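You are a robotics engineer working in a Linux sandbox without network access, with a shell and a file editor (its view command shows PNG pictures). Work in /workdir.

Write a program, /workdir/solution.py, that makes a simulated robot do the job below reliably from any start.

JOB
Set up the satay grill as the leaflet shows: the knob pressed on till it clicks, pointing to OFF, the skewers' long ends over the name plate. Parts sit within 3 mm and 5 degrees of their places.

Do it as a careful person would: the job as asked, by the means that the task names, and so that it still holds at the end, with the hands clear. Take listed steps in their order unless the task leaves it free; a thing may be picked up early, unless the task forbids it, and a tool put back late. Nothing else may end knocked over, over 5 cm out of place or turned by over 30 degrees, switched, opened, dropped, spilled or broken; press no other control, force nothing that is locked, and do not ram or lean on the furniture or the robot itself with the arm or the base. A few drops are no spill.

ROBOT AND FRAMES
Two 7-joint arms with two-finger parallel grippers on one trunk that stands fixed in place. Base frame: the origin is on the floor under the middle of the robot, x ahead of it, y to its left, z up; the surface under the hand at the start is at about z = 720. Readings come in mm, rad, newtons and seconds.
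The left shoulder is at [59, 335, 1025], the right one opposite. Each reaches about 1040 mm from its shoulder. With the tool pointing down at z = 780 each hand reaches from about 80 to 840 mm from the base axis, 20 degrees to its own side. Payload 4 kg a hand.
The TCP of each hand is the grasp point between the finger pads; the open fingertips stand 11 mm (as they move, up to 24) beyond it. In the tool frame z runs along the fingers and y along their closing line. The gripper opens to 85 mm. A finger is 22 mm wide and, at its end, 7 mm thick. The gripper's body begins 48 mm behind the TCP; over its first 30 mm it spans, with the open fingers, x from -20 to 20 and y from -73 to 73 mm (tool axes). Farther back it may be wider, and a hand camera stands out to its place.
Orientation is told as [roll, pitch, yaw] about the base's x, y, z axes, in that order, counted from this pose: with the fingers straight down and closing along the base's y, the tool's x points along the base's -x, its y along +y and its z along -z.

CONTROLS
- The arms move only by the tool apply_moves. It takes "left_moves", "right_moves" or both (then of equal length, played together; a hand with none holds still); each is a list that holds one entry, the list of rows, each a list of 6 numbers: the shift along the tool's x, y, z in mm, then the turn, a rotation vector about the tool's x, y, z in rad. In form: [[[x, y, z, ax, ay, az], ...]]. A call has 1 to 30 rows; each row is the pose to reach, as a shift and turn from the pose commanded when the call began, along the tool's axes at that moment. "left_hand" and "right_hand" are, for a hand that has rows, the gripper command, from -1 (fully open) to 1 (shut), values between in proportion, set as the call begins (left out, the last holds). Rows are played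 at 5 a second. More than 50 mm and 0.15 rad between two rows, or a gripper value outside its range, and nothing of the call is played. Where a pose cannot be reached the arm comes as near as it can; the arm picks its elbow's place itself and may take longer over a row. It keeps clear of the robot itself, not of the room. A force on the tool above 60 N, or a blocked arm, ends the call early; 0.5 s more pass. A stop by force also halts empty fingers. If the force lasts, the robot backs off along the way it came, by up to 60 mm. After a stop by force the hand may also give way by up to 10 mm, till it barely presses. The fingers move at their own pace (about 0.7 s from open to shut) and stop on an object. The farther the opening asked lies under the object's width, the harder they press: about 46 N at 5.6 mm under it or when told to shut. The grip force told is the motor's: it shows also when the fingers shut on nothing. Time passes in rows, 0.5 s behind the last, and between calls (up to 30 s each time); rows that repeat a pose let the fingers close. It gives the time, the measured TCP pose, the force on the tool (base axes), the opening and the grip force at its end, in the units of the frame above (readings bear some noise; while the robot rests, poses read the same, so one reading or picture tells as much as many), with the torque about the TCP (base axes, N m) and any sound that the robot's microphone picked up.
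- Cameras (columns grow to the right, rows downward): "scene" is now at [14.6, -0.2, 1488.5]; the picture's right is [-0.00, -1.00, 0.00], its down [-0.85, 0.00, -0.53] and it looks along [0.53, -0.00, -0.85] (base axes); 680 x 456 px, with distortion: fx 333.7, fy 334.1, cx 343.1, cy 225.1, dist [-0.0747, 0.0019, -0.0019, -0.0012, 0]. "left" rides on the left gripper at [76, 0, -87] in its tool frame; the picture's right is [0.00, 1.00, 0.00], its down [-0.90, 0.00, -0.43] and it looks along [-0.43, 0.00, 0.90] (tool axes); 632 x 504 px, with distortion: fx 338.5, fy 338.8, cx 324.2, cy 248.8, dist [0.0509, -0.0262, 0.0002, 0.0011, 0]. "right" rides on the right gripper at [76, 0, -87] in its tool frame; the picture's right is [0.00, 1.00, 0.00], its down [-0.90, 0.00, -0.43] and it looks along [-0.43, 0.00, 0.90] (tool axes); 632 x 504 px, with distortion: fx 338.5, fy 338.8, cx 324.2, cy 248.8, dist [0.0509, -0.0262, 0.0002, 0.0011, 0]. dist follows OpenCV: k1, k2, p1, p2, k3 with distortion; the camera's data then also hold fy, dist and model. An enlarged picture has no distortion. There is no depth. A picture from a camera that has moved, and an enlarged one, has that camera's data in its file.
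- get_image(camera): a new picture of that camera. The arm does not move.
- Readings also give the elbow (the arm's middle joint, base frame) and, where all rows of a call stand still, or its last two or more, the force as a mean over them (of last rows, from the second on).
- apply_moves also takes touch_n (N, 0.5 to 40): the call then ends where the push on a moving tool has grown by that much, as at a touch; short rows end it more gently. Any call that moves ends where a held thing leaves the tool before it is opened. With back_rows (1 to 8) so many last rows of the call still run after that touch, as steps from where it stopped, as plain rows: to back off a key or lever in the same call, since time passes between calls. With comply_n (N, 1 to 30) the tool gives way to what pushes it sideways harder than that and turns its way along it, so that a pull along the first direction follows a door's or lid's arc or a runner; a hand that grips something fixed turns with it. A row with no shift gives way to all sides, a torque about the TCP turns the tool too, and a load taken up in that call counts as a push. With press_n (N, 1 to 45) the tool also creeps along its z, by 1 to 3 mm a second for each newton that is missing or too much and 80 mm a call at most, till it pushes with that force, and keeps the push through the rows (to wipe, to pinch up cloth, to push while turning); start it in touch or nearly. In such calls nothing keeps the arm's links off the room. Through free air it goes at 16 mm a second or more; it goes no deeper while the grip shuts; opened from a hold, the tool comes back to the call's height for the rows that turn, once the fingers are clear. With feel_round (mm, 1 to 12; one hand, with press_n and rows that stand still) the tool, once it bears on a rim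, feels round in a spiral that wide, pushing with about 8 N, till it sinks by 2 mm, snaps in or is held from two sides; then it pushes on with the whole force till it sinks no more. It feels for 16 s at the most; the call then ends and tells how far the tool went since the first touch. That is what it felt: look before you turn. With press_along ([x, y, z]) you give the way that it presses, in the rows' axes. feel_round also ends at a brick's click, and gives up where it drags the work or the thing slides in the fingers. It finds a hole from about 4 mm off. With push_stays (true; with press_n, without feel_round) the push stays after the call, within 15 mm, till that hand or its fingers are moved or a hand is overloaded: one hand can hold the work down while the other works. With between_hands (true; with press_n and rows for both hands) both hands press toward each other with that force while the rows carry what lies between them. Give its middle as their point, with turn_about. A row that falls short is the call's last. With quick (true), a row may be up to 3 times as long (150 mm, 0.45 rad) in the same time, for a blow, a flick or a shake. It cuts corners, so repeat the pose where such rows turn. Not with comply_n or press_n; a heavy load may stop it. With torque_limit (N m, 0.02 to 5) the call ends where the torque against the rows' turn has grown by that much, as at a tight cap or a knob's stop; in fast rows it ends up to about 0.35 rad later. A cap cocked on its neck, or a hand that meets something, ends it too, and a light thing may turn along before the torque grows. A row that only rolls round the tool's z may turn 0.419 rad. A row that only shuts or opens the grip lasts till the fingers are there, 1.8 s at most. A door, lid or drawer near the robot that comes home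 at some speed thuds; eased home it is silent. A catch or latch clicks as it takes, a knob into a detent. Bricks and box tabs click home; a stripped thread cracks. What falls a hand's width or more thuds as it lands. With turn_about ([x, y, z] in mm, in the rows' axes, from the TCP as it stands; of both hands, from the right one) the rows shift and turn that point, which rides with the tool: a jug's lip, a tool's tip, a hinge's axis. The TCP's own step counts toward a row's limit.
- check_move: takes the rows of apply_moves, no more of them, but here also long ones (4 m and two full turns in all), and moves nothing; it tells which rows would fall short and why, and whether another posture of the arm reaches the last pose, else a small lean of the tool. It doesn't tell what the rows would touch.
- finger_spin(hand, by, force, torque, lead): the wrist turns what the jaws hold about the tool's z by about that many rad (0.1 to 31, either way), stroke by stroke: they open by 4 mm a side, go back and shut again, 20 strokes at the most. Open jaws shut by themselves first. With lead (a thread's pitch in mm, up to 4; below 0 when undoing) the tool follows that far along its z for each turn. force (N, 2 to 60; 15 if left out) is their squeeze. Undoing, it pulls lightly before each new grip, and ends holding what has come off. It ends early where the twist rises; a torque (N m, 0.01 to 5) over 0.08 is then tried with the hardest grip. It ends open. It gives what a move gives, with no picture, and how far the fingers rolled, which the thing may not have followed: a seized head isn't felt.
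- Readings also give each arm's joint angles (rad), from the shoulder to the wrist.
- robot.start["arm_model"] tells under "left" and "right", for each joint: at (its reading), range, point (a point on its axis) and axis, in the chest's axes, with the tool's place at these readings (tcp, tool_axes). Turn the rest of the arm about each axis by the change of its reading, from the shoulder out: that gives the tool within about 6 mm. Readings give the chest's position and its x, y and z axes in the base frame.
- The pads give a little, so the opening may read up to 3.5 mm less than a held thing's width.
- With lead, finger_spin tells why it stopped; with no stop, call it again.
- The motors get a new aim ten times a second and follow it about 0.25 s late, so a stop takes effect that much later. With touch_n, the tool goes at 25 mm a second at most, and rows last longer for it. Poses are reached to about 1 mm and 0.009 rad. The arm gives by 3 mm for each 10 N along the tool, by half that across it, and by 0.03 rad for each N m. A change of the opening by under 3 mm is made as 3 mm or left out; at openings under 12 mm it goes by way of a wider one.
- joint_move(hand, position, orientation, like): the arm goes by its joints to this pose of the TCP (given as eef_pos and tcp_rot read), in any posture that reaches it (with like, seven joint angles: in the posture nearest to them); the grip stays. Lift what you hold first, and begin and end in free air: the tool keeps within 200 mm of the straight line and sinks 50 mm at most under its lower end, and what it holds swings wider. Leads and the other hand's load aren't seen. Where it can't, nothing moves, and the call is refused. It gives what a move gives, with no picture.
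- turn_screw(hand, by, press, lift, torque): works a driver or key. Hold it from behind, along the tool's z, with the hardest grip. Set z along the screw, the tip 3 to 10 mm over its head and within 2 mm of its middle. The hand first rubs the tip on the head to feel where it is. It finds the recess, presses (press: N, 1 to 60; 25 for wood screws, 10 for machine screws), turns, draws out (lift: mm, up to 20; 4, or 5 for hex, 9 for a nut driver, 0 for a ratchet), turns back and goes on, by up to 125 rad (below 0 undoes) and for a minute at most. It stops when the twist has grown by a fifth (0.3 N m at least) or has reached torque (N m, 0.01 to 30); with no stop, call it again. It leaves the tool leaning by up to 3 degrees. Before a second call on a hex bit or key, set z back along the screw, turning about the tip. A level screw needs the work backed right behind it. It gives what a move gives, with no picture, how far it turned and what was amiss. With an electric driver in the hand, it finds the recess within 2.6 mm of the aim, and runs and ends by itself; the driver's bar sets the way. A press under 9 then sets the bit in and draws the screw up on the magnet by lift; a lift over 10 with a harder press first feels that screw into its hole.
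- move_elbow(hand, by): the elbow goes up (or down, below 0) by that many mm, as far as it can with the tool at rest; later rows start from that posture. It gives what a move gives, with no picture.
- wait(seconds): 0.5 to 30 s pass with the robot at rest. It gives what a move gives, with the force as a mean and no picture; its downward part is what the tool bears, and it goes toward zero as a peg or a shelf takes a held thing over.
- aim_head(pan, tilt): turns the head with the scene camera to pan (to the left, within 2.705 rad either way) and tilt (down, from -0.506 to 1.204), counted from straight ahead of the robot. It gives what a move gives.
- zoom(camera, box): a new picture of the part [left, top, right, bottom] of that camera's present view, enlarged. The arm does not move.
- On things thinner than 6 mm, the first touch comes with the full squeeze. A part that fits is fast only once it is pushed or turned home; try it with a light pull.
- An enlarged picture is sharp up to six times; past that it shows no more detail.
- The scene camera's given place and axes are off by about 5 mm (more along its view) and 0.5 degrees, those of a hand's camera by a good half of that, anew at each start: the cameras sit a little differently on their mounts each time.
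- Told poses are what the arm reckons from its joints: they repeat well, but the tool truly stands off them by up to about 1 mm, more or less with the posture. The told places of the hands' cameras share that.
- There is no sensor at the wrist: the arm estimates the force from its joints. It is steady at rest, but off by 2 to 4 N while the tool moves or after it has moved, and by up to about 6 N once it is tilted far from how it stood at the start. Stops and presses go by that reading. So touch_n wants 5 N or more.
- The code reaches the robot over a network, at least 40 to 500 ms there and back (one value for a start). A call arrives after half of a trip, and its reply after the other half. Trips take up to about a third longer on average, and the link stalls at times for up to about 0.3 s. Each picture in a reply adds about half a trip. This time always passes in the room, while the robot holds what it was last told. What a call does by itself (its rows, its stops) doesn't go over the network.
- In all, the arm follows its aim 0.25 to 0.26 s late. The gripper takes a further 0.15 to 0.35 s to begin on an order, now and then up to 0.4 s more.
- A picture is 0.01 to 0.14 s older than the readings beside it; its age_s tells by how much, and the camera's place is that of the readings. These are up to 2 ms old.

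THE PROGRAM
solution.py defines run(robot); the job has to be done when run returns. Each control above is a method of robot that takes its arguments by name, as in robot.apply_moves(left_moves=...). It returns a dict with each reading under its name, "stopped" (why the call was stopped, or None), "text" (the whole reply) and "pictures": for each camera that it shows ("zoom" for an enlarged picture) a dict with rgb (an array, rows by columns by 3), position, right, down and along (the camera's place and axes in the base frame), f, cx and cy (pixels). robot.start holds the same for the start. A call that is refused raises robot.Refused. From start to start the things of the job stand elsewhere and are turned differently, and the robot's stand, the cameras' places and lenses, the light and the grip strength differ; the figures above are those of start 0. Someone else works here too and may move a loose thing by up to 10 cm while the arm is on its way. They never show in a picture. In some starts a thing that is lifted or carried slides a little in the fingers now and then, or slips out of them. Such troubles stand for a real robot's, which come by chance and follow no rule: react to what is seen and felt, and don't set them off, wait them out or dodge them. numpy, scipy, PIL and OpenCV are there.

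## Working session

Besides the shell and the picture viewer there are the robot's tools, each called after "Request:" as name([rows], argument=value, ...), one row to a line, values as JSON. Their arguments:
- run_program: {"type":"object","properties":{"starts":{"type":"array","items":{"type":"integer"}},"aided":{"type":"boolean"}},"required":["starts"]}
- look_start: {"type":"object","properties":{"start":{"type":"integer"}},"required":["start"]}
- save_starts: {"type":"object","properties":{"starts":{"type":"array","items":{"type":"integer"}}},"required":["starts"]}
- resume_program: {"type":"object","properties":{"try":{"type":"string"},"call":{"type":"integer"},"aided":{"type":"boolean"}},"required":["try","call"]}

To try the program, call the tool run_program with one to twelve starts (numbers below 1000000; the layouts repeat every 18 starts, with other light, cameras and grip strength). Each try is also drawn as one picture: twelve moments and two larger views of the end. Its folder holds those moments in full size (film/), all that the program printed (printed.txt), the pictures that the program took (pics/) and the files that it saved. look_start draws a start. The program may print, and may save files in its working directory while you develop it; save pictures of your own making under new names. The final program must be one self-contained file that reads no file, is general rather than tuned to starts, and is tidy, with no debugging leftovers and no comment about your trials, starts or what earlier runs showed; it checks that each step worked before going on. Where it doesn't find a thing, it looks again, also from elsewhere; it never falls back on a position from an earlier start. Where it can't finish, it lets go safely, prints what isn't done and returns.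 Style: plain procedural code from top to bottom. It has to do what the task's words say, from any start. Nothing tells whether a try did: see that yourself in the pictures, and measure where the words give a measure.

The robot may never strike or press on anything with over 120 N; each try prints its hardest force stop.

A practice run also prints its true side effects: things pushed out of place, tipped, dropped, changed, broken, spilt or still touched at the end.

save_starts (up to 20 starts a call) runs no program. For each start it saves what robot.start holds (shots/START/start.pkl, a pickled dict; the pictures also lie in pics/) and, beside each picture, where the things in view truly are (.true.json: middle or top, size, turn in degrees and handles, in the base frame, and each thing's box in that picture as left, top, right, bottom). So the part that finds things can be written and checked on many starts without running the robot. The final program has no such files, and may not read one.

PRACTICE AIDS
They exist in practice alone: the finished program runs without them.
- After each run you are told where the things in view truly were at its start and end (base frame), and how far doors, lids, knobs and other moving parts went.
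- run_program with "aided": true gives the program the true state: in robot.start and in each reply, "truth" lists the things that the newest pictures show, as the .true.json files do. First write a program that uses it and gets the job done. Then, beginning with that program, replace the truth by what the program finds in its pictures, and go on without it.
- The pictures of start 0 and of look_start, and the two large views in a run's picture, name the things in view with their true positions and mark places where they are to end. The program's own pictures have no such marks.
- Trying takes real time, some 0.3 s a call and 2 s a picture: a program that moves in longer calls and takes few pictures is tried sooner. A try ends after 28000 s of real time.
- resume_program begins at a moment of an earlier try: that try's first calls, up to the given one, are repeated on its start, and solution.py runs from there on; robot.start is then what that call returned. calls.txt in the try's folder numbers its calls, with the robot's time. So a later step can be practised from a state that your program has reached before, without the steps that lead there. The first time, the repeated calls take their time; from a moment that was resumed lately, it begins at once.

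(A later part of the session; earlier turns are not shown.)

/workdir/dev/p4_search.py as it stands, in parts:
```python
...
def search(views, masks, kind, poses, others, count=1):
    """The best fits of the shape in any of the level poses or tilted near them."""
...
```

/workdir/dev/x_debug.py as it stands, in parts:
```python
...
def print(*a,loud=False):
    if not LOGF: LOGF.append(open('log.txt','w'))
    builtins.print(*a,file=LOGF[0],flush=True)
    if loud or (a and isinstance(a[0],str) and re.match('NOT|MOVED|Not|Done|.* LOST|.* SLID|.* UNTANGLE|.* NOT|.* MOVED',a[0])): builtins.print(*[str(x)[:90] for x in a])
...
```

```bash
cd /workdir; ls; ls runs | tail -30; wc -l dev/p*.py; cat b_final.sh
```

```text
__pycache__
b_aided.sh
b_dev.sh
b_final.sh
b_x.sh
dev
dev_bak1
dev_bak2
dev_bak3
dev_bak4
dev_bak5
dev_bak6
mont.py
pics
runs
shots
solution.py
solution_024.py
start0
tab.py
023_start1
023_start5
023_start8
024_start100
024_start101
024_start102
024_start103
024_start104
024_start105
024_start106
024_start107
024_start108
024_start109
024_start110
024_start111
025_start102
025_start105
025_start108
026_start102
026_start120
026_start121
026_start122
026_start123
026_start124
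026_start125
026_start126
026_start127
026_start128
026_start129
026_start130
   64 dev/p0_head.py
  126 dev/p1_solid.py
  124 dev/p2_shapes.py
  195 dev/p3_edge.py
  257 dev/p4_search.py
  331 dev/p5_motion.py
   82 dev/p6_calib.py
  264 dev/p7_plan.py
  267 dev/p8_flow.py
 1710 total
cd /workdir; cat dev/p0_head.py dev/p1_solid.py dev/p2_shapes.py dev/p3_edge.py dev/p4_search.py dev/p5_motion.py dev/p6_calib.py dev/p7_plan.py dev/p8_flow.py | grep -v -E '^\s*note\(' > solution.py; python3 -m py_compile solution.py
```

```bash
cd /workdir; cat dev/p5_motion.py
```

```text
# ---------------------------------------------------------------- moving the arms

WORLD = {}
DOWN = np.diag([-1.0, 1, -1])
CAMERA_PLACE = np.array([76.0, 0, -87])
CAMERA_AXIS = unit([-0.43, 0, 0.90])
OPEN = 85
MOTOR_STEP = np.r_[1, 1, 1, np.radians([0.5, 0.5, 0.5])]


def ask(control, **arguments):
    reply = getattr(WORLD['robot'], control)(**arguments)
    WORLD['readings'].update(reply)
    WORLD['snapped'] |= bool(re.search('heard.*(snap|click)', reply['text']))
    return reply


def reading(hand, name):
    return np.array(WORLD['readings'][f'{hand}_{name}'], float)


def tool_pose(hand):
    return frame(reading(hand, 'eef_pos'), Rotation.from_euler('xyz', reading(hand, 'tcp_rot')).as_matrix() @ DOWN)


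def gripper(opening):
    return hand_shape(int(round(float(opening))))


def measure_arms(start):
    """Each arm's joints and shoulder, the distance from TCP to wrist, and how near and far the wrist gets from the shoulder."""
    chest = frame(start['chest position'], np.transpose(start['chest axes']))
    arms = {}
    for hand, arm in start['arm_model'].items():
        points = carry(chest, [*arm['point'], arm['tcp']])
        upper, fore, tool = np.linalg.norm(np.diff(points[1::2], axis=0), axis=1)
        arms[hand] = dict(points=points, axes=unit(arm['axis']) @ chest[:3, :3].T, at=np.array(arm['at']), limits=np.transpose(arm['range']),
                          tcp=chest @ frame(arm['tcp'], np.transpose(arm['tool_axes'])), shoulder=np.r_[points[0, :2], points[1, 2]],
                          tool=tool, upper=upper, fore=fore, fold=abs(upper + fore * np.exp(1j * arm['range'][3][1])))
    return arms


def wrist_offset(hand, pose):
    arm = WORLD['arms'][hand]
    return carry(pose, (0, 0, -arm['tool'])) - arm['shoulder']


def spare_reach(hand, pose):
    arm, distance = WORLD['arms'][hand], np.linalg.norm(wrist_offset(hand, pose))
    return min(arm['upper'] + arm['fore'] - distance, distance - arm['fold'])


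def wrist_strain(hand, pose):
    """A cost for tool poses in which, with the elbow up, the wrist is nearly straight or bent sideways, and so may flip over."""
    arm, offset = WORLD['arms'][hand], wrist_offset(hand, pose)
    distance, outward = np.linalg.norm(offset), unit(offset * (1, 1, 0))
    cosine = (arm['fore'] ** 2 + distance ** 2 - arm['upper'] ** 2) / (2 * arm['fore'] * distance)
    slope = np.arccos(np.clip(cosine, -1, 1)) - np.arcsin(offset[2] / distance)
    down = -pose[:3, 2] @ (outward * np.sin(slope) + (0, 0, np.cos(slope)))
    aside = abs(np.cross(outward, pose[:3, 2])[2])
    return 50 * max(0, 0.3 - down) + 20 * max(0, aside - max(down, 0.25))


def arm_at(hand, joints):
    """The tool's pose and the elbow's distance from the wall, and how each of them changes (m, rad) with the joints."""
    arm, moved, points, axes = WORLD['arms'][hand], np.eye(4), [], []
    for point, axis, angle in zip(arm['points'], arm['axes'], joints - arm['at']):
        points.append(carry(moved, point))
        axes.append(moved[:3, :3] @ axis)
        spin = cv2.Rodrigues(axis * angle)[0]
        moved = moved @ frame(point - spin @ point, spin)
    tool = moved @ arm['tcp']
    room = carry(inverse(WORLD['bench']), points[3])[1] - WALL
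    room_rates = np.cross(axes, (points[3] - points) / 1000) @ WORLD['bench'][:3, 1] * (np.arange(7) < 3)
    return tool, room, np.c_[np.cross(axes, (tool[:3, 3] - points) / 1000), axes].T, room_rates


def postures(hand, poses, guided):
    """The joint angles along the poses, each with the elbow's room. By itself the arm moves as little as it can;
    guided, it also keeps its upper arm and forearm untwisted and its elbow off the wall."""
    joints, result = reading(hand, 'joint angles'), []
    for pose in poses:
        for _ in range(3):
            tool, room, rates, room_rates = arm_at(hand, joints)
            weights = np.r_[[1] * 6, [0.02] * 7, guided * np.array([0.01, 0.01, 0.005 * max(0, 160 - room)])]
            rows = np.r_[rates, np.eye(7), np.eye(7)[[2, 4]], [room_rates]]
            wanted = np.r_[difference(pose, tool) / np.repeat([1000, 1], 3), [0] * 7, -joints[[2, 4]], (160 - room) / 1000]
            joints = joints + np.linalg.lstsq(rows * weights[:, None], wanted * weights, rcond=None)[0]
        result.append((joints, room))
    return result


def awkward(hand, joints, room):
    """Whether the elbow is near the wall, the wrist nearly straight, the arm twisted or the last joint at its end."""
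    twisted = np.abs(joints[[2, 4]]).max() > 1.1
    return room < 100 or abs(joints[5]) < 0.2 or twisted or abs(joints[6]) > WORLD['arms'][hand]['limits'][1, 6] - 0.1


def tangled(hand, joints, room):
    """Whether the elbow is at the wall, the wrist has flipped over or the last joint is past its end."""
    return room < 75 or (abs(joints[4]) > 1.6 and joints[5] < 0) or abs(joints[6]) > WORLD['arms'][hand]['limits'][1, 6]


def coordinates(hand, pose, near=0):
    """A tool pose as place, yaw and lean (rad), and the wrist's twist from the middle of its range."""
    up = -pose[:3, 2]
    lean = unit([-up[1], up[0], 0]) * np.arccos(np.clip(up[2], -1, 1))
    upright = Rotation.from_rotvec(-lean).as_matrix() @ pose[:3, :3] @ DOWN
    x, y = wrist_offset(hand, pose)[:2]
    middle = np.arctan2(y, x) + np.pi
    twist = (np.radians(heading(upright)) - middle - near + np.pi) % (2 * np.pi) - np.pi + near
    return np.r_[pose[:3, 3], middle + twist, lean[:2]], np.degrees(twist)


def aim(hand):
    """The pose last asked of the tool."""
    return WORLD['aims'][hand]


def present_coordinates(hand):
    last_joint = reading(hand, 'joint angles')[6]
    return coordinates(hand, aim(hand), last_joint if hand == 'right' else -last_joint)[0]


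def pose_at(point):
    return frame(point[:3], (Rotation.from_rotvec([*point[4:], 0]) * Rotation.from_rotvec([0, 0, point[3]])).as_matrix() @ DOWN)


def play(hand, poses, opening=None, **options):
    """Run the tool through the poses, one a row; ends early if the robot stops or falls short."""
    if opening is not None:
        options[f'{hand}_hand'] = float(np.clip(1 - 2 * opening / OPEN, -1, 1))
    for first in range(0, len(poses), 30):
        batch = poses[first:first + 30]
        steps = [inverse(aim(hand)) @ pose for pose in batch]
        rows = [np.r_[step[:3, 3], Rotation.from_matrix(step[:3, :3]).as_rotvec()].tolist() for step in steps]
        reply = ask('apply_moves', **{f'{hand}_moves': [rows]}, **options)
        miss = np.abs(difference(batch[-1], tool_pose(hand)) / MOTOR_STEP).max()
        WORLD['aims'][hand] = tool_pose(hand) if reply['stopped'] or miss > 3 else batch[-1]
        if reply['stopped'] or miss > 10:
            break
    return reply


def gliding(hand, points, pace):
    """Rows through the points (see coordinates), easing in and out at each; pace is in mm a row."""
    poses, here = [], present_coordinates(hand)
    for there in points:
        rows = max(np.linalg.norm(there[:3] - here[:3]) / pace, np.linalg.norm(there[3:] - here[3:]) / 0.14)
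        count = int(np.ceil(rows)) + 2
        speeds = np.minimum(np.minimum(np.arange(count) + 1, np.arange(count)[::-1] + 0.5) / 2, 1)
        poses += [pose_at(here + part * (there - here)) for part in np.cumsum(speeds) / speeds.sum()]
        here = there
    return poses + poses[-1:] * 2


def straight(start, end, pace):
    """Rows from one pose to another nearby."""
    step = difference(end, start)
    count = int(np.ceil(np.linalg.norm(step * (1, 1, 1, 150, 150, 150)) / pace + 1e-6))
    return [nudged(start, step * k / count) for k in range(1, count + 1)]


def creep(hand, poses, pace=3, force=9):
    """Move slowly through the poses, ending at a touch; tells whether the way was free."""
    rows = [row for a, b in zip([aim(hand)] + poses, poses) for row in straight(a, b, pace)]
    return not play(hand, rows + rows[-1:] * 2, touch_n=force)['stopped']


def settle(hand, pose):
    """Creep to the pose and take up the whole motor steps by which the tool misses it; tells whether the way was free."""
    for _ in range(3):
        if not creep(hand, [pose], 5, 12):
            return False
        miss = difference(pose, tool_pose(hand)) / MOTOR_STEP
        if np.abs(miss).max() <= 0.6:
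            break
        WORLD['aims'][hand] = nudged(pose, -np.round(miss) * (np.abs(miss) > 0.6) * MOTOR_STEP)
    return True


def set_opening(hand, opening):
    play(hand, [aim(hand)] * 5, opening)


def obstacles(but=None):
    """Everything that stands on the bench, as shapes with poses."""
    return [(SHAPES['bench'], WORLD['bench'])] + things(but)


def things(but=None):
    """The grill, the parts, and a hand that waits in the way of the other."""
    parts = [(part['model'], part['pose']) for part in WORLD['parts'] if part is not but and part['pose'] is not None]
    hands = [(gripper(reading(hand, 'grip_width')), tool_pose(hand)) for hand in WORLD['waiting']]
    return [(SHAPES['grill'], WORLD['grill'])] + parts + hands


def route(hand, goal, opening, load=None):
    """The lowest clear way to a tool pose: up, across (turning evenly, late or early) and down."""
    here, there = present_coordinates(hand), coordinates(hand, goal)[0]
    around = obstacles(load)

    def gap_at(point):
        pose = pose_at(point)
        gap = clearance(gripper(opening), pose, around)
        if load:
            gap = min(gap, clearance(SHAPES[load['kind']], pose @ load['held'], around))
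        return min(gap, spare_reach(hand, pose) + 12)

    def gap_along(a, b, enough):
        least = 25
        for part in np.linspace(0, 1, 2 + int(np.linalg.norm((b - a) * (1, 1, 1, 130, 200, 200)) / 22)):
            least = min(least, gap_at(a + part * (b - a)))
            if least < enough:
                break
        return least

    wanted = min(16, gap_at(here) - 1, gap_at(there) - 1)
    if gap_along(here, there, wanted) >= max(wanted, 5):
        return [there]
    middle = carry(WORLD['bench'], (-130, 0, 0))
    best, best_gap = None, -np.inf
    for level in max(here[2], there[2]) + np.array([0, 15, 30, 50, 75, 105, 140]):
        over_here, over_there = np.r_[here[:2], level, here[3:]], np.r_[there[:2], level, there[3:]]
        ends = min(gap_along(here, over_here, -np.inf), gap_along(over_there, there, -np.inf)) - wanted + 16
        late, early = np.r_[(over_here[:3] + over_there[:3]) / 2, here[3:]], np.r_[(over_here[:3] + over_there[:3]) / 2, there[3:]]
        inward = [np.r_[middle[0], late[1], level, point[3:]] for point in (here, there)]
        for between in ([], [late], [early], inward):
            way = [over_here, *between, over_there]
            gap = ends
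            for a, b in zip(way, way[1:]):
                gap = min(gap, gap_along(a, b, best_gap))
            if gap > best_gap + 0.5:
                best, best_gap = way + [there], gap
            if best_gap >= 15:
                break
        if best_gap >= 15:
            break
    return [point for point, last in zip(best, [here] + best) if np.abs(point - last).max() > 0.01]


def move_joints(hand, pose, joints):
    angles = Rotation.from_matrix(pose[:3, :3] @ DOWN).as_euler('xyz')
    reply = ask('joint_move', hand=hand, position=pose[:3, 3].tolist(), orientation=angles.tolist(), like=list(map(float, joints)))
    WORLD['aims'][hand] = tool_pose(hand)
    return reply


def untangle(hand):
    """Lift the tool and bring the arm back to a plain posture high over the bench."""
    play(hand, straight(aim(hand), shifted(aim(hand), (0, 0, max(1000 - aim(hand)[2, 3], 5))), 25))
    move_joints(hand, frame((450, 250 if hand == 'left' else -250, 1060), turn('z', 180) @ DOWN), (0, 0.2, 0, 1.5, 0, 1.4, 0))


def guide(hand, poses):
    """Run the tool through the poses by short joint moves, in postures of the program's own choice; tells whether the way was free."""
    poses = poses + poses[-1:] * 8
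    last = reading(hand, 'joint angles')
    for k, (joints, _) in enumerate(postures(hand, poses, True)):
        if np.linalg.norm(joints - last) > 0.28 or k == len(poses) - 1:
            try:
                reply = move_joints(hand, poses[k], joints)
            except WORLD['robot'].Refused:
                reply = play(hand, straight(aim(hand), poses[k], 20))
            last = joints
            if reply['stopped']:
                return False
    return True


def travel(hand, goal, opening=None, load=None, then=()):
    """Bring the tool to a pose through free air, ready to go on through further ones; tells whether it got there."""
    def way():
        return gliding(hand, route(hand, goal, max(reading(hand, 'grip_width'), opening or 0), load), 30 if load else 45)

    for fell_short in (False, True):
        poses = way()
        if fell_short or any(awkward(hand, *posture) for posture in postures(hand, poses + list(then), False)):
            if any(tangled(hand, *posture) for posture in postures(hand, poses, True)):
                note('UNTANGLE', None, hand)
                untangle(hand)
                poses = way()
            if not guide(hand, poses):
                return False
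            poses = straight(aim(hand), goal, 12) + [goal] * 3
        if play(hand, poses, opening)['stopped']:
            return False
        miss = difference(goal, tool_pose(hand))
        if np.linalg.norm(miss[:3]) < 8 and np.linalg.norm(miss[3:]) < 0.06:
            return True
    return False


def park(hand):
    """Take the hand up and aside, out of the way of the head's camera and the other arm."""
    side = 1 if hand == 'left' else -1
    pose = frame((330, 25 + side * 325, 1000), turn('z', side * 90) @ DOWN)
    if WORLD['grill'] is None:
        return not play(hand, gliding(hand, [coordinates(hand, pose)[0]], 45))['stopped']
    return travel(hand, pose, OPEN)


def look(hand):
    """A picture from the hand's camera, with the hand itself marked as in the way."""
    view = make_view(ask('get_image', camera=hand)['pictures'][hand], WORLD['mounts'][hand], WORLD['gains'][hand])
    view.update(tool=tool_pose(hand), opening=reading(hand, 'grip_width'))
    view['blockers'] = [(gripper(view['opening']), view['tool'])]
    return view


def viewpoint(hand, target, distance, axes):
    """A reachable, clear tool pose near the given orientation from which the camera looks at the target."""
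    inward = np.cross((0, 0, 1), WORLD['arms'][hand]['shoulder'] - target)
    best, best_cost = None, np.inf
    for farther in (0, 30, 60, 100):
        for lean in (0, 8, -8, 16, -16, 24, -24, 32, 42):
            leaning = turn(inward, lean) @ axes
            pose = frame(target - leaning @ (CAMERA_PLACE + (distance + farther) * CAMERA_AXIS), leaning)
            cost = farther / 3 + abs(lean) + 10 * max(0, 15 - spare_reach(hand, pose)) + wrist_strain(hand, pose)
            if cost < best_cost:
                cost += 10 * max(0, 16 - clearance(gripper(OPEN), pose, obstacles()))
                if cost < best_cost:
                    best, best_cost = pose, cost
    return best


def look_at(hand, target, distance, axes):
    travel(hand, viewpoint(hand, target, distance, axes), OPEN)
    return look(hand)
```

```bash
cd /workdir; cat dev/p8_flow.py
```

```text
# ---------------------------------------------------------------- picking up and setting down

HOVER = 42


def grips(hand):
    return reading(hand, 'grip_width') > 1.4


def release(hand, width):
    """Open the fingers a little and draw them out along their own line."""
    set_opening(hand, width + 9)
    creep(hand, [aim(hand) @ frame((0, 0, -HOVER))], 6, 15)


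def let_go(part):
    part['held'] = None
    release(part['hand'], part['width'])


def follow_hold(part, view):
    """Learn from the picture how the part lies in the fingers now, unmoved or slid down; tells whether it is seen there."""
    if not grips(part['hand']):
        note('LOST', part)
        return False
    model, others, last = part['model'], things(part), view['tool'] @ part['held']
    roll = 2 if part['kind'] == 'burner' else 0.1
    if part['kind'] == 'skewer':
        fits = [align([view], model, last, (0.3, 0.7, 0.3, roll, 0.2, 0.3), others)]
    else:
        fits = [refine([view], model, last, (0.6, 0.6, 0.8, roll, 0.6, 0.2), others),
                align([view], model, shifted(last, (0, 0, -5)), (0.6, 0.7, 4, roll, 0.6, 0.2), others),
                align([view], model, shifted(last, (0, 0, -3)), (1.5, 0.7, 4, roll, 3, 0.2), others)]
    scores = [agreement([view], model, pose, others)[0] - 0.04 * (k > 0) for k, pose in enumerate(fits)]
    note('held', part, view, fits[np.argmax(scores)], scores)
    if max(scores) > 0.2:
        part['held'] = inverse(view['tool']) @ fits[np.argmax(scores)]
    return max(scores) > 0.2


def pick(part, plan, attempt):
    """Close the fingers on the part, if a last look shows it unmoved and they get down far enough; tells whether they hold it.
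    Later attempts are less strict in both."""
    hand, grip, others = part['hand'], inverse(part['pose']) @ plan['take'], things(part)
    set_opening(hand, plan['opening'])
    if not travel(hand, plan['take'] @ frame((0, 0, -HOVER)), plan['opening'], then=[plan['take']]):
        return False
    view = look(hand)
    pose = align([view], part['model'], part['pose'], (1, 1, 0.4, 0.2, 0.2, 0.3), others)
    note('hover', part, view, pose, likeness([view], part['kind'], pose, others))
    if likeness([view], part['kind'], pose, others) < (0.65 - 0.1 * attempt) * part['likeness']:
        note('MOVED at hover', part)
        return False
    take = pose @ grip
    if settle(hand, take @ frame((0, 0, -24))):
        creep(hand, [take], 4)
    off = (inverse(take) @ tool_pose(hand))[:3, 3]
    if off[2] > -3 - 0.8 * attempt:
        set_opening(hand, 0)
        if grips(hand) and abs(reading(hand, 'grip_width') - plan['width']) < 2.5:
            part.update(pose=pose, held=inverse(plan['grip'] @ frame(off * (1, 0, 1))), seat=plan.get('seat', part['seat']))
            return True
        set_opening(hand, plan['opening'])
    note('NOT gripped', part, off)
    creep(hand, [aim(hand) @ frame((0, 0, -HOVER))], 6, 15)
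    return False


def over_seat(part, grill, shift, height, roll):
    """The tool's pose for the held part over its seat."""
    seat = part['seat']
    return grill @ frame(seat[:3, 3] + (shift, 0, height), turn('y', roll) @ seat[:3, :3]) @ inverse(part['held'])


def hold_over(part, grill, height):
    """Bring the held part over its seat and look at both; gives the grill's pose, or None if something is amiss."""
    hand = part['hand']
    for _ in range(3):
        goal = over_seat(part, grill, 0, height, 0)
        if np.linalg.norm(difference(goal, aim(hand)) * np.repeat([1, 150], 3)) < 60:
            creep(hand, [goal], 5)
        elif not travel(hand, goal, load=part):
            return None
        view = look(hand)
        if not follow_hold(part, view):
            return None
        before, grill = grill, grill_in(view, part, view['tool'] @ part['held'])
        if np.linalg.norm(grill[:3, 3] - before[:3, 3]) < 5:
            return grill
    return None


def press_home(hand):
    """Push the knob down its shaft, ever harder, till it is heard to snap on."""
    for force in (20, 32, 45):
        if not WORLD['snapped']:
            play(hand, [aim(hand)] * 10, press_n=force, press_along=(-aim(hand)[2, :3]).tolist())
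    if not WORLD['snapped']:
        start = aim(hand)
        rows = straight(start, shifted(start, (0, 0, -16)), 2)
        play(hand, rows + rows[-1:] * 4 + rows[::-2] + [start])


def deliver(part, choosy):
    """Lift the held part, carry it over its seat and lower it in; tells whether it can be let go of where it is.
    A part that has slid to the fingertips as it was lifted is not carried, and if choosy neither is a knob that was taken askew."""
    hand, grill, gripped = part['hand'], WORLD['grill'], part['held']
    askew = choosy and part['kind'] == 'knob' and abs(aim(hand)[:3, 1] @ part['pose'][:3, 2]) > 0.2
    if not creep(hand, [shifted(aim(hand), (0, 0, HOVER))], 5, 12):
        part['fast'] = grips(hand) and sits(part, grill, 4)
        note('NOT lifted', part)
        return False
    if askew or not follow_hold(part, look(hand)) or np.linalg.norm((part['held'] - gripped)[:3, 3]) > 7:
        return False
    for attempt in range(4):
        for height in part['stations'][-1 if attempt else 0:]:
            grill = hold_over(part, grill, height)
            if grill is None:
                return False
        way = [over_seat(part, grill, *point) for point in part['entry'] + [(0, -0.5, 0)]]
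        WORLD['snapped'] = False
        if settle(hand, way[0]):
            creep(hand, way[1:])
        rest = tool_pose(hand)[2, 3] - way[-1][2, 3] - 0.5
        note('down', part, inverse(grill @ part['seat']) @ tool_pose(hand) @ part['held'])
        if not grips(hand):
            return False
        if rest < (4 if part['kind'] == 'knob' else 2.5):
            if part['kind'] == 'knob':
                press_home(hand)
                part['fast'] = WORLD['snapped']
            part['pose'] = grill @ part['seat']
            return True
        creep(hand, [pose for pose in way[:0:-1] if pose[2, 3] > aim(hand)[2, 3]] + way[:1], 5, 15)
    return False


def set_down(part):
    """Lower the part till it touches, near where it was taken from; a lost part is reckoned to lie below the hand."""
    hand = part['hand']
    if grips(hand):
        above = shifted((part['pose'] if part['round'] else roomy_place(part)) @ inverse(part['held']), (0, 0, HOVER))
        if np.linalg.norm(difference(above, aim(hand)) * (1, 1, 0, 150, 150, 150)) > 8:
            travel(hand, above, load=part)
    if grips(hand):
        creep(hand, [shifted(aim(hand), (0, 0, WORLD['bench'][2, 3] - 25 - (aim(hand) @ part['held'])[2, 3]))], 4)
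    part['pose'] = tool_pose(hand) @ part['held']
    if not grips(hand):
        part['pose'][2, 3] = WORLD['grill'][2, 3] + (part['seat'][2, 3] if in_grill(part['pose']) else RESTING_HEIGHT.get(part['kind'], 0))


def take_over(part):
    """Look at the part that the left hand has raised and take it with the right; tells whether that holds it."""
    view = close_look(part, 0)
    pose = align([view], part['model'], part['pose'], (2, 4, 2.5, 3, 2, 2), things(part))
    part['likeness'] = likeness([view], part['kind'], pose, things(part))
    note('offered', part, view, pose, part['likeness'], part['pose'])
    if part['likeness'] < 0.5 * part['sure']:
        return False
    part['pose'] = pose
    plan = plan_grasp(part)
    note('plan', part, plan)
    return plan is not None and pick(part, plan, 1.5)


def pick_fallen(part, attempt):
    """Take a part that lies on its side with the help of the left hand; tells whether the right hand holds it."""
    plan, taken = plan_raising(part), False
    note('plan', part, plan)
    if plan is None or not park('right'):
        return False
    part['hand'] = 'left'
    if pick(part, plan, attempt):
        way = [aim('left')] + [pose @ inverse(part['held']) for pose in plan['way']]
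        lay, raised = part['pose'], creep('left', way[1:], 5, 15) and grips('left')
        part.update(hand='right', held=None, pose=plan['way'][-1])
        WORLD['waiting'] = ['left']
        taken = raised and take_over(part)
        if not taken:
            park('right')
            creep('left', [pose for pose in way[::-1] if pose[2, 3] < aim('left')[2, 3] + 1], 5, 15)
            part['pose'] = lay
        release('left', plan['width'])
    part['hand'], WORLD['waiting'] = 'right', ['right']
    park('left')
    WORLD['waiting'] = []
    if taken:
        part['pose'] = shifted(plan['way'][1], (0, 0, -10)) @ frame(axes=turn('x', -roll_of(plan['way'][1])))
    return taken


def seated(part, view, slack):
    """Whether the view shows the part in its seat; a knob has to be fast on its shaft."""
    if part['kind'] == 'knob':
        return part['fast'] and sits(part, grill_in(view, part, part['pose']), 4)
    return in_grill(part['pose']) and sits(part, grill_in(view, part, part['pose']), slack)


def fit_part(part):
    """Bring one part to its seat, checking with the camera after each go; tells whether it sits."""
    for attempt in range(9):
        view = locate(part)
        if view is None:
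            return False
        note('located', part, inverse(WORLD['grill'] @ part['seat']) @ part['pose'])
        if seated(part, view, min(3, 1.9 + 0.3 * attempt)):
            return True
        plan = plan_grasp(part)
        note('plan', part, plan)
        if attempt == 8 or (plan is None and part['kind'] not in ENDS):
            return False
        if pick(part, plan, min(attempt, 5)) if plan else pick_fallen(part, min(attempt, 5)):
            if not deliver(part, attempt < 4):
                set_down(part)
            let_go(part)
    return False


# ---------------------------------------------------------------- the job

def set_up_grill():
    """Do the leaflet's steps in their order; gives what went wrong, or None."""
    if not (park('right') and park('left')):
        return 'an arm could not get out of the way'
    if not find_grill():
        return 'the grill was not found'
    for hand, other in (('left', 'right'), ('right', 'left')):
        if not (park(other) and calibrate(hand)):
            return f'the {hand} hand got no clear sight of the grill'
        survey(hand)
    busy = 'right'
    for part in WORLD['parts']:
        if part['hand'] != busy and not park(busy):
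            return f'the {busy} arm could not get out of the way'
        busy, part['fitted'] = part['hand'], fit_part(part)
        if not part['fitted']:
            return f"a {part['kind']} could not be fitted"
    view = look_at(busy, carry(WORLD['grill'], (-20, 0, 100)), 260, WORLD['grill'][:3, :3] @ turn('z', 180) @ turn('y', 15) @ DOWN)
    for part in WORLD['parts']:
        if part['kind'] == 'skewer':
            part['pose'] = find([view], part)[1]
            note('final', part, inverse(WORLD['grill'] @ part['seat']) @ part['pose'])
            part['fitted'] = seated(part, view, 2.3) or fit_part(part)
    return None if all(part['fitted'] for part in WORLD['parts']) else 'a skewer has left its place'


def run(robot):
    WORLD.update(robot=robot, readings=dict(robot.start), arms=measure_arms(robot.start), parts=parts_list(),
                 grill=None, bench=None, snapped=False, waiting=[],
                 mounts=dict(left=np.eye(4), right=np.eye(4)), gains=dict(left=1, right=1))
    WORLD['aims'] = {hand: tool_pose(hand) for hand in ('left', 'right')}
    try:
        trouble = set_up_grill()
    except robot.Refused as refusal:
        trouble = f'the robot refused a move ({refusal})'
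    for part in WORLD['parts']:
        if part['held'] is not None:
            set_down(part)
            let_go(part)
    for hand in ('left', 'right'):
        park(hand)
    if trouble:
        print(f'Not done: {trouble}. Still to fit:', ', '.join(part['kind'] for part in WORLD['parts'] if not part['fitted']))
    else:
        print('Done: the grill is set up as the leaflet shows.')
```

```bash
cd /workdir; ls runs/026_start122; grep -n -i -E "force|blocked" runs/026_start122/printed.txt | head; grep -n -i -E "above|over 60|60 N|blocked|overload" runs/026_start122/log.txt | cut -c1-300 | head; cat dev/x_debug.py
```

```text
calls.txt
film
film.png
log.pkl
log.txt
pics
printed.txt
solution.py

import pickle,time
LOG=[]
import builtins
LOGF=[]
def print(*a,loud=False):
    if not LOGF: LOGF.append(open('log.txt','w'))
    builtins.print(*a,file=LOGF[0],flush=True)
    if loud or (a and isinstance(a[0],str) and re.match('NOT|MOVED|Not|Done|.* LOST|.* SLID|.* UNTANGLE|.* NOT|.* MOVED',a[0])): builtins.print(*[str(x)[:90] for x in a])
NAMES={'drip liner':'liner','burner tube':'burner','flame tent':'tent','notched rail':'rail','grill knob':'knob','satay skewer':'skewer','grill body':'grill'}
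_ask=ask
def ask(control,**a):
    r=_ask(control,**a)
    extra=[l for l in r['text'].split('\n') if not l.startswith(('t:','left_','right_','chest','head pan','left joints','right joints'))]
    if control=='apply_moves':
        h='left' if 'left_moves' in a else 'right'
        print(f"   [{r['t']:.1f}] {h} n={len(a[h+'_moves'][0])} { {k:(round(v,2) if isinstance(v,float) else v) for k,v in a.items() if not k.endswith('moves')} } pos",r[h+'_eef_pos'],'rot',r[h+'_tcp_rot'],'F',r[h+'_wrist_force'],'w',r[h+'_grip_width'],r[h+'_grasp_force'],'elb',r[h+'_elbow'][1],'q',np.round(r[h+'_joint angles'],2),extra or '')
    elif control=='joint_move': h=a['hand'];print(f"   [{r['t']:.1f}] joint_move",h,np.round(a['position'],1),r[h+'_eef_pos'],'like',np.round(a['like'],2),np.round(r[h+'_joint angles'],2),r[h+'_elbow'],extra)
    elif control not in('get_image','zoom'): print('   ',control,a,extra)
    for l in extra:
        if re.search('leant|blocked|thud',l): print('NOTE',r.get('t'),l)
    if r.get('pictures'):
        for c,p in r['pictures'].items():
            LOG.append(dict(p,cam=a.get('camera',c),st={k:v for k,v in WORLD['readings'].items() if k not in('pictures','text','truth','arm_model')},truth=r.get('truth'),tag='',
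              parts=[{k:v for k,v in q.items() if k!='model'} for q in WORLD['parts']],grill=WORLD.get('grill'),mounts=dict(WORLD['mounts'])))
    return r
def truth_pose(t,tiltdir=0):
    k=NAMES[t['name']];off=dict(liner=(0,0,-9),burner=(-.5,0,3),tent=(0,0,-16),rail=(0,0,-13),knob=(0,0,-14),skewer=(-19.4,0,0),grill=(0,40,-49))[k]
    return frame(t['centre'],turn([np.cos(tiltdir),np.sin(tiltdir),0],0 if k=='skewer' else t['tilt'])@turn('z',t['yaw']+dict(skewer=-90,grill=90,knob=90).get(k,0)))@frame(off)
def truths(kind):
    T=WORLD['readings'].get('truth') or []
    if isinstance(T,dict): T=T['things']
    return [t for t in T if NAMES.get(t['name'])==kind]
def fmt(p): return f"{p[:3,3].round(1)} yaw {heading(p):.2f} tilt {angle_between(p[:3,2],(0,0,1)):.1f}"
def fd(d): return f"{d[:3].round(2)} {np.degrees(d[3:]).round(2)}"
def local(p,o): return difference(inverse(o)@p,np.eye(4))
def near_truth(kind,p):
    c=carry(p,SHAPES[kind]['box'].mean(0));ts=truths(kind)
    if not ts: return ''
    t=min(ts,key=lambda t:np.linalg.norm(t['centre']-c));return f"est-truth {(c-t['centre']).round(1)} truth {t['centre']} {t['yaw']} {t['tilt']}"
def note(what,part,*a):
    kind=part['kind'] if part else ''
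    if LOG and what in('hover','held','grill','found','offered'):
        LOG[-1]['tag']+=f' {kind} {what}';LOG[-1].setdefault('fits',{})[what]=(kind,a[1],[i for i,p in enumerate(WORLD['parts']) if p['seat'] is part['seat']][0])
    head=f"{kind} {what} #{len(LOG)-1}"
    if what=='cal': print(head,a[0],fmt(WORLD['grill']),fd(difference(WORLD['mounts'][a[0]],np.eye(4))))
    elif what in('spot','sight'): print(head,np.round(a[0],2),fmt(a[1]))
    elif what=='survey':
        for l,p in a[1]: print(head,a[0],round(l,2),fmt(inverse(WORLD['grill'])@p),near_truth(a[0],p))
    elif what=='found':
        d=local(a[1],part['pose']);print(head,round(a[2],2),fd(d),near_truth(kind,a[1]))
        if a[2]<part['sure']: print(kind+' unsure',len(LOG)-1,round(a[2],2))
    elif what=='offered': print(head,round(a[2],2),fd(local(a[1],a[3])),near_truth(kind,a[1]),loud=True)
    elif what=='hover': print(head,fd(local(a[1],part['pose'])),round(a[2],2),round(a[2]/part['likeness'],2),near_truth(kind,a[1]))
    elif what=='held':
        d=local(a[1],a[0]['tool']@part['held'])
        if np.linalg.norm(d[:3])>2.5 or np.linalg.norm(d[3:])>.05: print(kind+' SLID',len(LOG)-1,fd(d))
        print(head,fd(d),np.round(a[2],2),near_truth(kind,a[1]))
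    elif what=='grill': print(head,fd(local(a[1],WORLD['grill'])),np.round(agreement([a[0]],SHAPES['grill'],a[1],a[2]),2))
    elif what in('located','final'): print('==',head,fd(local(a[0],np.eye(4))),'cpu',round(time.process_time()-T0[0],1))
    elif what in('down','pressed'): print(head,fd(local(a[0],np.eye(4))))
    elif what=='plan': print(head,a[0] and (round(a[0]['cost'],1),fd(difference(a[0]['take'],frame(axes=DOWN))),a[0]['opening']))
    else: print(head,*a)
T0=[0]
_run=run
def run(robot):
    np.set_printoptions(suppress=True,linewidth=200);T0[0]=time.process_time()
    try: _run(robot)
    finally: pickle.dump(LOG,open('log.pkl','wb'))
```

```bash
cd /workdir; cat runs/026_start122/printed.txt | head -20; python3 - <<'E'
import re,collections
c=collections.Counter()
for i,l in enumerate(open('runs/026_start122/log.txt')):
    m=re.search(r"\[('.*')\]\s*$",l)
    if m:
        s=re.sub(r'[\d.]+','N',m.group(1))[:160]
        c[s]+=1
        if c[s]==1: print(i+1,m.group(1)[:260])
E
head -5 runs/026_start122/calls.txt
```

```text
liner SLID 19 [ 3.4  -0.94 -4.51] [-0.01 -3.41 -0.1 ]
liner SLID 20 [-3.17  0.22  0.54] [0.01 2.38 0.1 ]
burner SLID 25 [-1.35 -0.07 -1.19] [ 0.52 -3.9  -0.03]
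rail NOT lifted #44
Done: the grill is set up as the leaflet shows.
54 'stops so far: 1, the hardest at 70 N', 'stopped (right hand): the force on the tool passed its limit at 70 N (the readings are from after the stop); the commanded pose is now the measured one'
56 'stops so far: 1, the hardest at 70 N'
209 'stops so far: 1, the hardest at 70 N', 'stopped in row 8 (right hand): the held thing left the tool; the commanded pose is now the measured one'
284 'heard: snap', 'stops so far: 1, the hardest at 70 N'
1 3.8 s apply_moves
2 7.5 s apply_moves
3 8.6 s aim_head
4 8.7 s get_image
5 14.0 s apply_moves
```

```bash
cd /workdir; sed -n 44,66p runs/026_start122/log.txt | cut -c1-420; echo ....; sed -n 200,216p runs/026_start122/log.txt | cut -c1-400; grep -l "hardest at" runs/02*/log.txt runs/01*/log.txt 2>/dev/null
```

```text
 survey #15 tent 0.68 [-159.2 -296.5    0.3] yaw -0.02 tilt 0.0 
 survey #15 tent 0.63 [  60.9 -296.3    0.2] yaw 0.05 tilt 0.1 
 survey #15 tent 0.6 [ -49.4 -296.4    0.3] yaw -0.00 tilt 0.1 
 survey #15 rail 0.53 [-108.4   24.7    0.1] yaw -89.86 tilt 0.0 
 survey #15 rail 0.49 [-151.9   24.6    0.1] yaw -89.87 tilt 0.0 
 survey #15 knob 0.5 [-204.4 -168.4   -0.2] yaw -111.52 tilt 0.1 
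   [116.3] joint_move right [ 429.2 -372.1 1025.4] [429.3, -372.1, 1026.1] like [ 0.24  0.02  0.11  1.98  0.38  0.95 -1.55] [ 0.3   0.02  0.17  1.99  0.38  0.95 -1.55] [69.1, -333.0, 1444.9] []
   [118.2] joint_move right [ 450.3 -440.7 1025.4] [450.1, -440.9, 1025.4] like [-0.04 -0.04  0.15  2.09  0.21  0.62 -1.18] [ 0.14 -0.04  0.33  2.09  0.22  0.63 -1.18] [44.1, -338.1, 1445.2] []
   [119.7] joint_move right [ 458.2 -466.4 1025.4] [458.7, -463.2, 1023.8] like [-0.15 -0.03  0.17  2.12  0.03  0.52 -0.92] [-0.13 -0.04  0.17  2.13  0.1   0.5  -1.  ] [44.9, -334.2, 1445.1] []
   [121.1] joint_move right [ 460.9 -475.   976.1] [467.8, -464.3, 981.0] like [-0.31  0.06  0.07  2.23 -0.13  0.3  -0.74] [-0.07  0.04  0.26  2.26 -0.01  0.23 -0.86] [77.9, -336.9, 1444.9] []
   [122.3] joint_move right [ 460.9 -475.   910.4] [476.1, -473.1, 952.9] like [-0.47  0.22 -0.11  2.34 -0.2   0.02 -0.66] [ 0.13  0.13  0.47  2.37  0.08 -0.03 -0.92] [116.9, -328.0, 1441.9] ['stops so far: 1, the hardest at 70 N', 'stopped (right hand): the force on the tool passed its limit at 70 N (the readings are from after the stop); the commanded pose is now the measured one']
liner found #16 0.73 [ 3.14 -1.26  5.4 ] [ 2.23 -0.46  0.67] 
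   [133.8] joint_move right [ 481.5 -467.6  952.9] [481.6, -467.7, 952.9] like [ 0.09  0.15  0.37  2.22  0.21  0.24 -0.81] [ 0.15  0.15  0.43  2.22  0.18  0.24 -0.78] [127.0, -325.9, 1440.2] ['stops so far: 1, the hardest at 70 N']
   [135.1] joint_move right [ 485.9 -463.2  952.9] [486.4, -463.5, 952.6] like [-0.04  0.19  0.2   2.1   0.23  0.44 -0.62] [ 0.01  0.19  0.26  2.1   0.21  0.43 -0.6 ] [141.0, -333.9, 1437.9] ['stops so far: 1, the hardest at 70 N']
   [136.5] joint_move right [ 488.1 -461.   866.2] [487.7, -460.8, 865.5] like [-0.01  0.39  0.24  2.17  0.24  0.22 -0.56] [ 0.01  0.4   0.26  2.17  0.24  0.21 -0.56] [224.0, -334.0, 1412.0] ['stops so far: 1, the hardest at 70 N']
   [137.6] joint_move right [ 488.1 -461.   859.5] [488.3, -460.6, 859.3] like [ 0.03  0.41  0.3   2.18  0.13  0.19 -0.45] [ 0.04  0.42  0.3   2.18  0.16  0.19 -0.48] [230.9, -329.0, 1408.9] ['stops so far: 1, the hardest at 70 N']
   [139.0] right n=4 {'right_hand': -1.0} pos [487.9, -461.1, 859.6] rot [0.019, 0.398, 2.604] F [-0.1, -1.7, 2.0] w 85.1 0.2 elb -333.1 q [ 0.02  0.41  0.28  2.18  0.15  0.19 -0.47] ['stops so far: 1, the hardest at 70 N']
liner found #17 0.63 [-2.56  1.62 -6.92] [ 0.23  1.25 -0.43] 
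== liner located #17 [468.84 -22.52 -21.3 ] [ -9.61  12.27 -81.86] cpu 80.9
liner plan #17 (np.float64(79.7), '[ 538.25 -469.05  769.97] [ -25.33  -16.51 -172.23]', 19)
   [153.3] right n=5 {'right_hand': 0.55} pos [488.0, -461.1, 859.7] rot [0.019, 0.398, 2.604] F [-0.1, -1.7, 2.0] w 19.6 0.1 elb -333.1 q [ 0.02  0.41  0.28  2.18  0.15  0.19 -0.47] ['stops so far: 1, the hardest at 70 N']
   [156.1] right n=11 {'right_hand': 0.55} pos [549.3, -460.3, 809.4] rot [0.18, -0.298, -3.074] F [1.0, 0.0, 1.1] w 19.6 0.1 elb -369.0 q [-0.1   0.89  0.03  1.32  0.22  1.19  0.11] ['stops so far: 1, the hardest at 70 N']
liner hover #18 [-0.53  0.02 -0.55] [-0.22 -0.18  0.06] 0.61 0.96 
....
== rail located #43 [ -24.8  -214.82  -84.83] [-0.01 -0.03 -0.03] cpu 128.9
rail plan #43 (np.float64(6.4), '[382.86  20.43 763.91] [ -0.03  -0.02 -90.19]', 21)
   [388.9] right n=5 {'right_hand': 0.51} pos [384.0, 42.5, 867.3] rot [-0.002, -0.002, -1.573] F [0.3, -0.4, -1.0] w 20.3 0.0 elb -194.9 q [ 0.57  0.67 -0.46  1.59  0.34  0.96  0.43] ['stops so far: 1, the hardest at 70 N']
   [390.6] right n=6 {'right_hand': 0.51} pos [382.3, 19.3, 804.8] rot [-0.003, -0.005, -1.573] F [1.4, 0.8, 0.5] w 20.3 0.0 elb -185.0 q [ 0.56  0.74 -0.41  1.71  0.39  0.78  0.41] ['stops so far: 1, the hardest at 70 N']
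rail hover #44 [-0.32  0.37  0.02] [ 0.01 -0.    0.04] 0.63 1.19 
   [392.6] right n=6 {'touch_n': 12} pos [382.7, 20.1, 786.7] rot [-0.005, -0.005, -1.573] F [0.8, 0.0, 2.8] w 20.3 0.0 elb -177.1 q [ 0.57  0.77 -0.4   1.72  0.41  0.74  0.39] ['stops so far: 1, the hardest at 70 N']
   [393.8] right n=3 {'touch_n': 12} pos [382.8, 21.0, 788.1] rot [-0.003, -0.004, -1.573] F [0.6, -0.1, 2.7] w 20.3 0.2 elb -176.9 q [ 0.57  0.77 -0.4   1.72  0.41  0.74  0.39] ['stops so far: 1, the hardest at 70 N']
   [396.1] right n=9 {'touch_n': 9} pos [383.0, 20.6, 764.3] rot [-0.003, -0.004, -1.573] F [0.6, 1.1, 3.1] w 20.3 0.0 elb -166.9 q [ 0.59  0.81 -0.37  1.73  0.43  0.69  0.38] ['stops so far: 1, the hardest at 70 N']
   [398.3] right n=5 {'right_hand': 1.0} pos [383.0, 20.7, 764.4] rot [-0.003, -0.004, -1.573] F [0.6, 1.2, 3.3] w 10.1 45.5 elb -166.9 q [ 0.59  0.81 -0.37  1.73  0.43  0.69  0.38] ['stops so far: 1, the hardest at 70 N']
   [400.2] right n=11 {'touch_n': 12} pos [384.2, 21.1, 799.2] rot [-0.003, -0.004, -1.573] F [-0.3, 0.5, 0.7] w 0.0 36.4 elb -182.0 q [ 0.56  0.75 -0.41  1.71  0.4   0.77  0.4 ] ['stops so far: 1, the hardest at 70 N', 'stopped in row 8 (right hand): the held thing left the tool; the commanded pose is now the measured one']
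rail NOT lifted #44
   [402.2] right n=5 {'right_hand': 0.55} pos [384.2, 21.1, 799.1] rot [-0.003, -0.004, -1.573] F [-0.4, 0.6, 0.4] w 18.7 0.1 elb -181.9 q [ 0.56  0.75 -0.41  1.71  0.4   0.77  0.4 ] ['stops so far: 1, the hardest at 70 N']
   [404.9] right n=10 {'touch_n': 15} pos [384.0, 21.4, 841.4] rot [-0.003, -0.004, -1.573] F [1.7, -0.8, -0.3] w 18.7 0.0 elb -199.1 q [ 0.54  0.68 -0.44  1.67  0.36  0.87  0.44] ['stops so far: 1, the hardest at 70 N']
   [406.7] right n=5 {'right_hand': -1.0} pos [384.7, 45.0, 868.6] rot [-0.003, -0.004, -1.574] F [3.7, -1.7, 0.5] w 85.1 0.1 elb -193.1 q [ 0.57  0.68 -0.46  1.58  0.34  0.97  0.43] ['stops so far: 1, the hardest at 70 N']
rail found #45 0.53 [0.66 0.19 0.19] [0.17 0.2  0.45] 
== rail located #45 [ -24.87 -213.38  -84.81] [-0.   -0.03  0.48] cpu 131.9
rail plan #45 (np.float64(6.4), '[384.3   20.49 763.93] [ -0.03  -0.02 -89.68]', 21)
runs/026_start122/log.txt
runs/016_start47/log.txt
```

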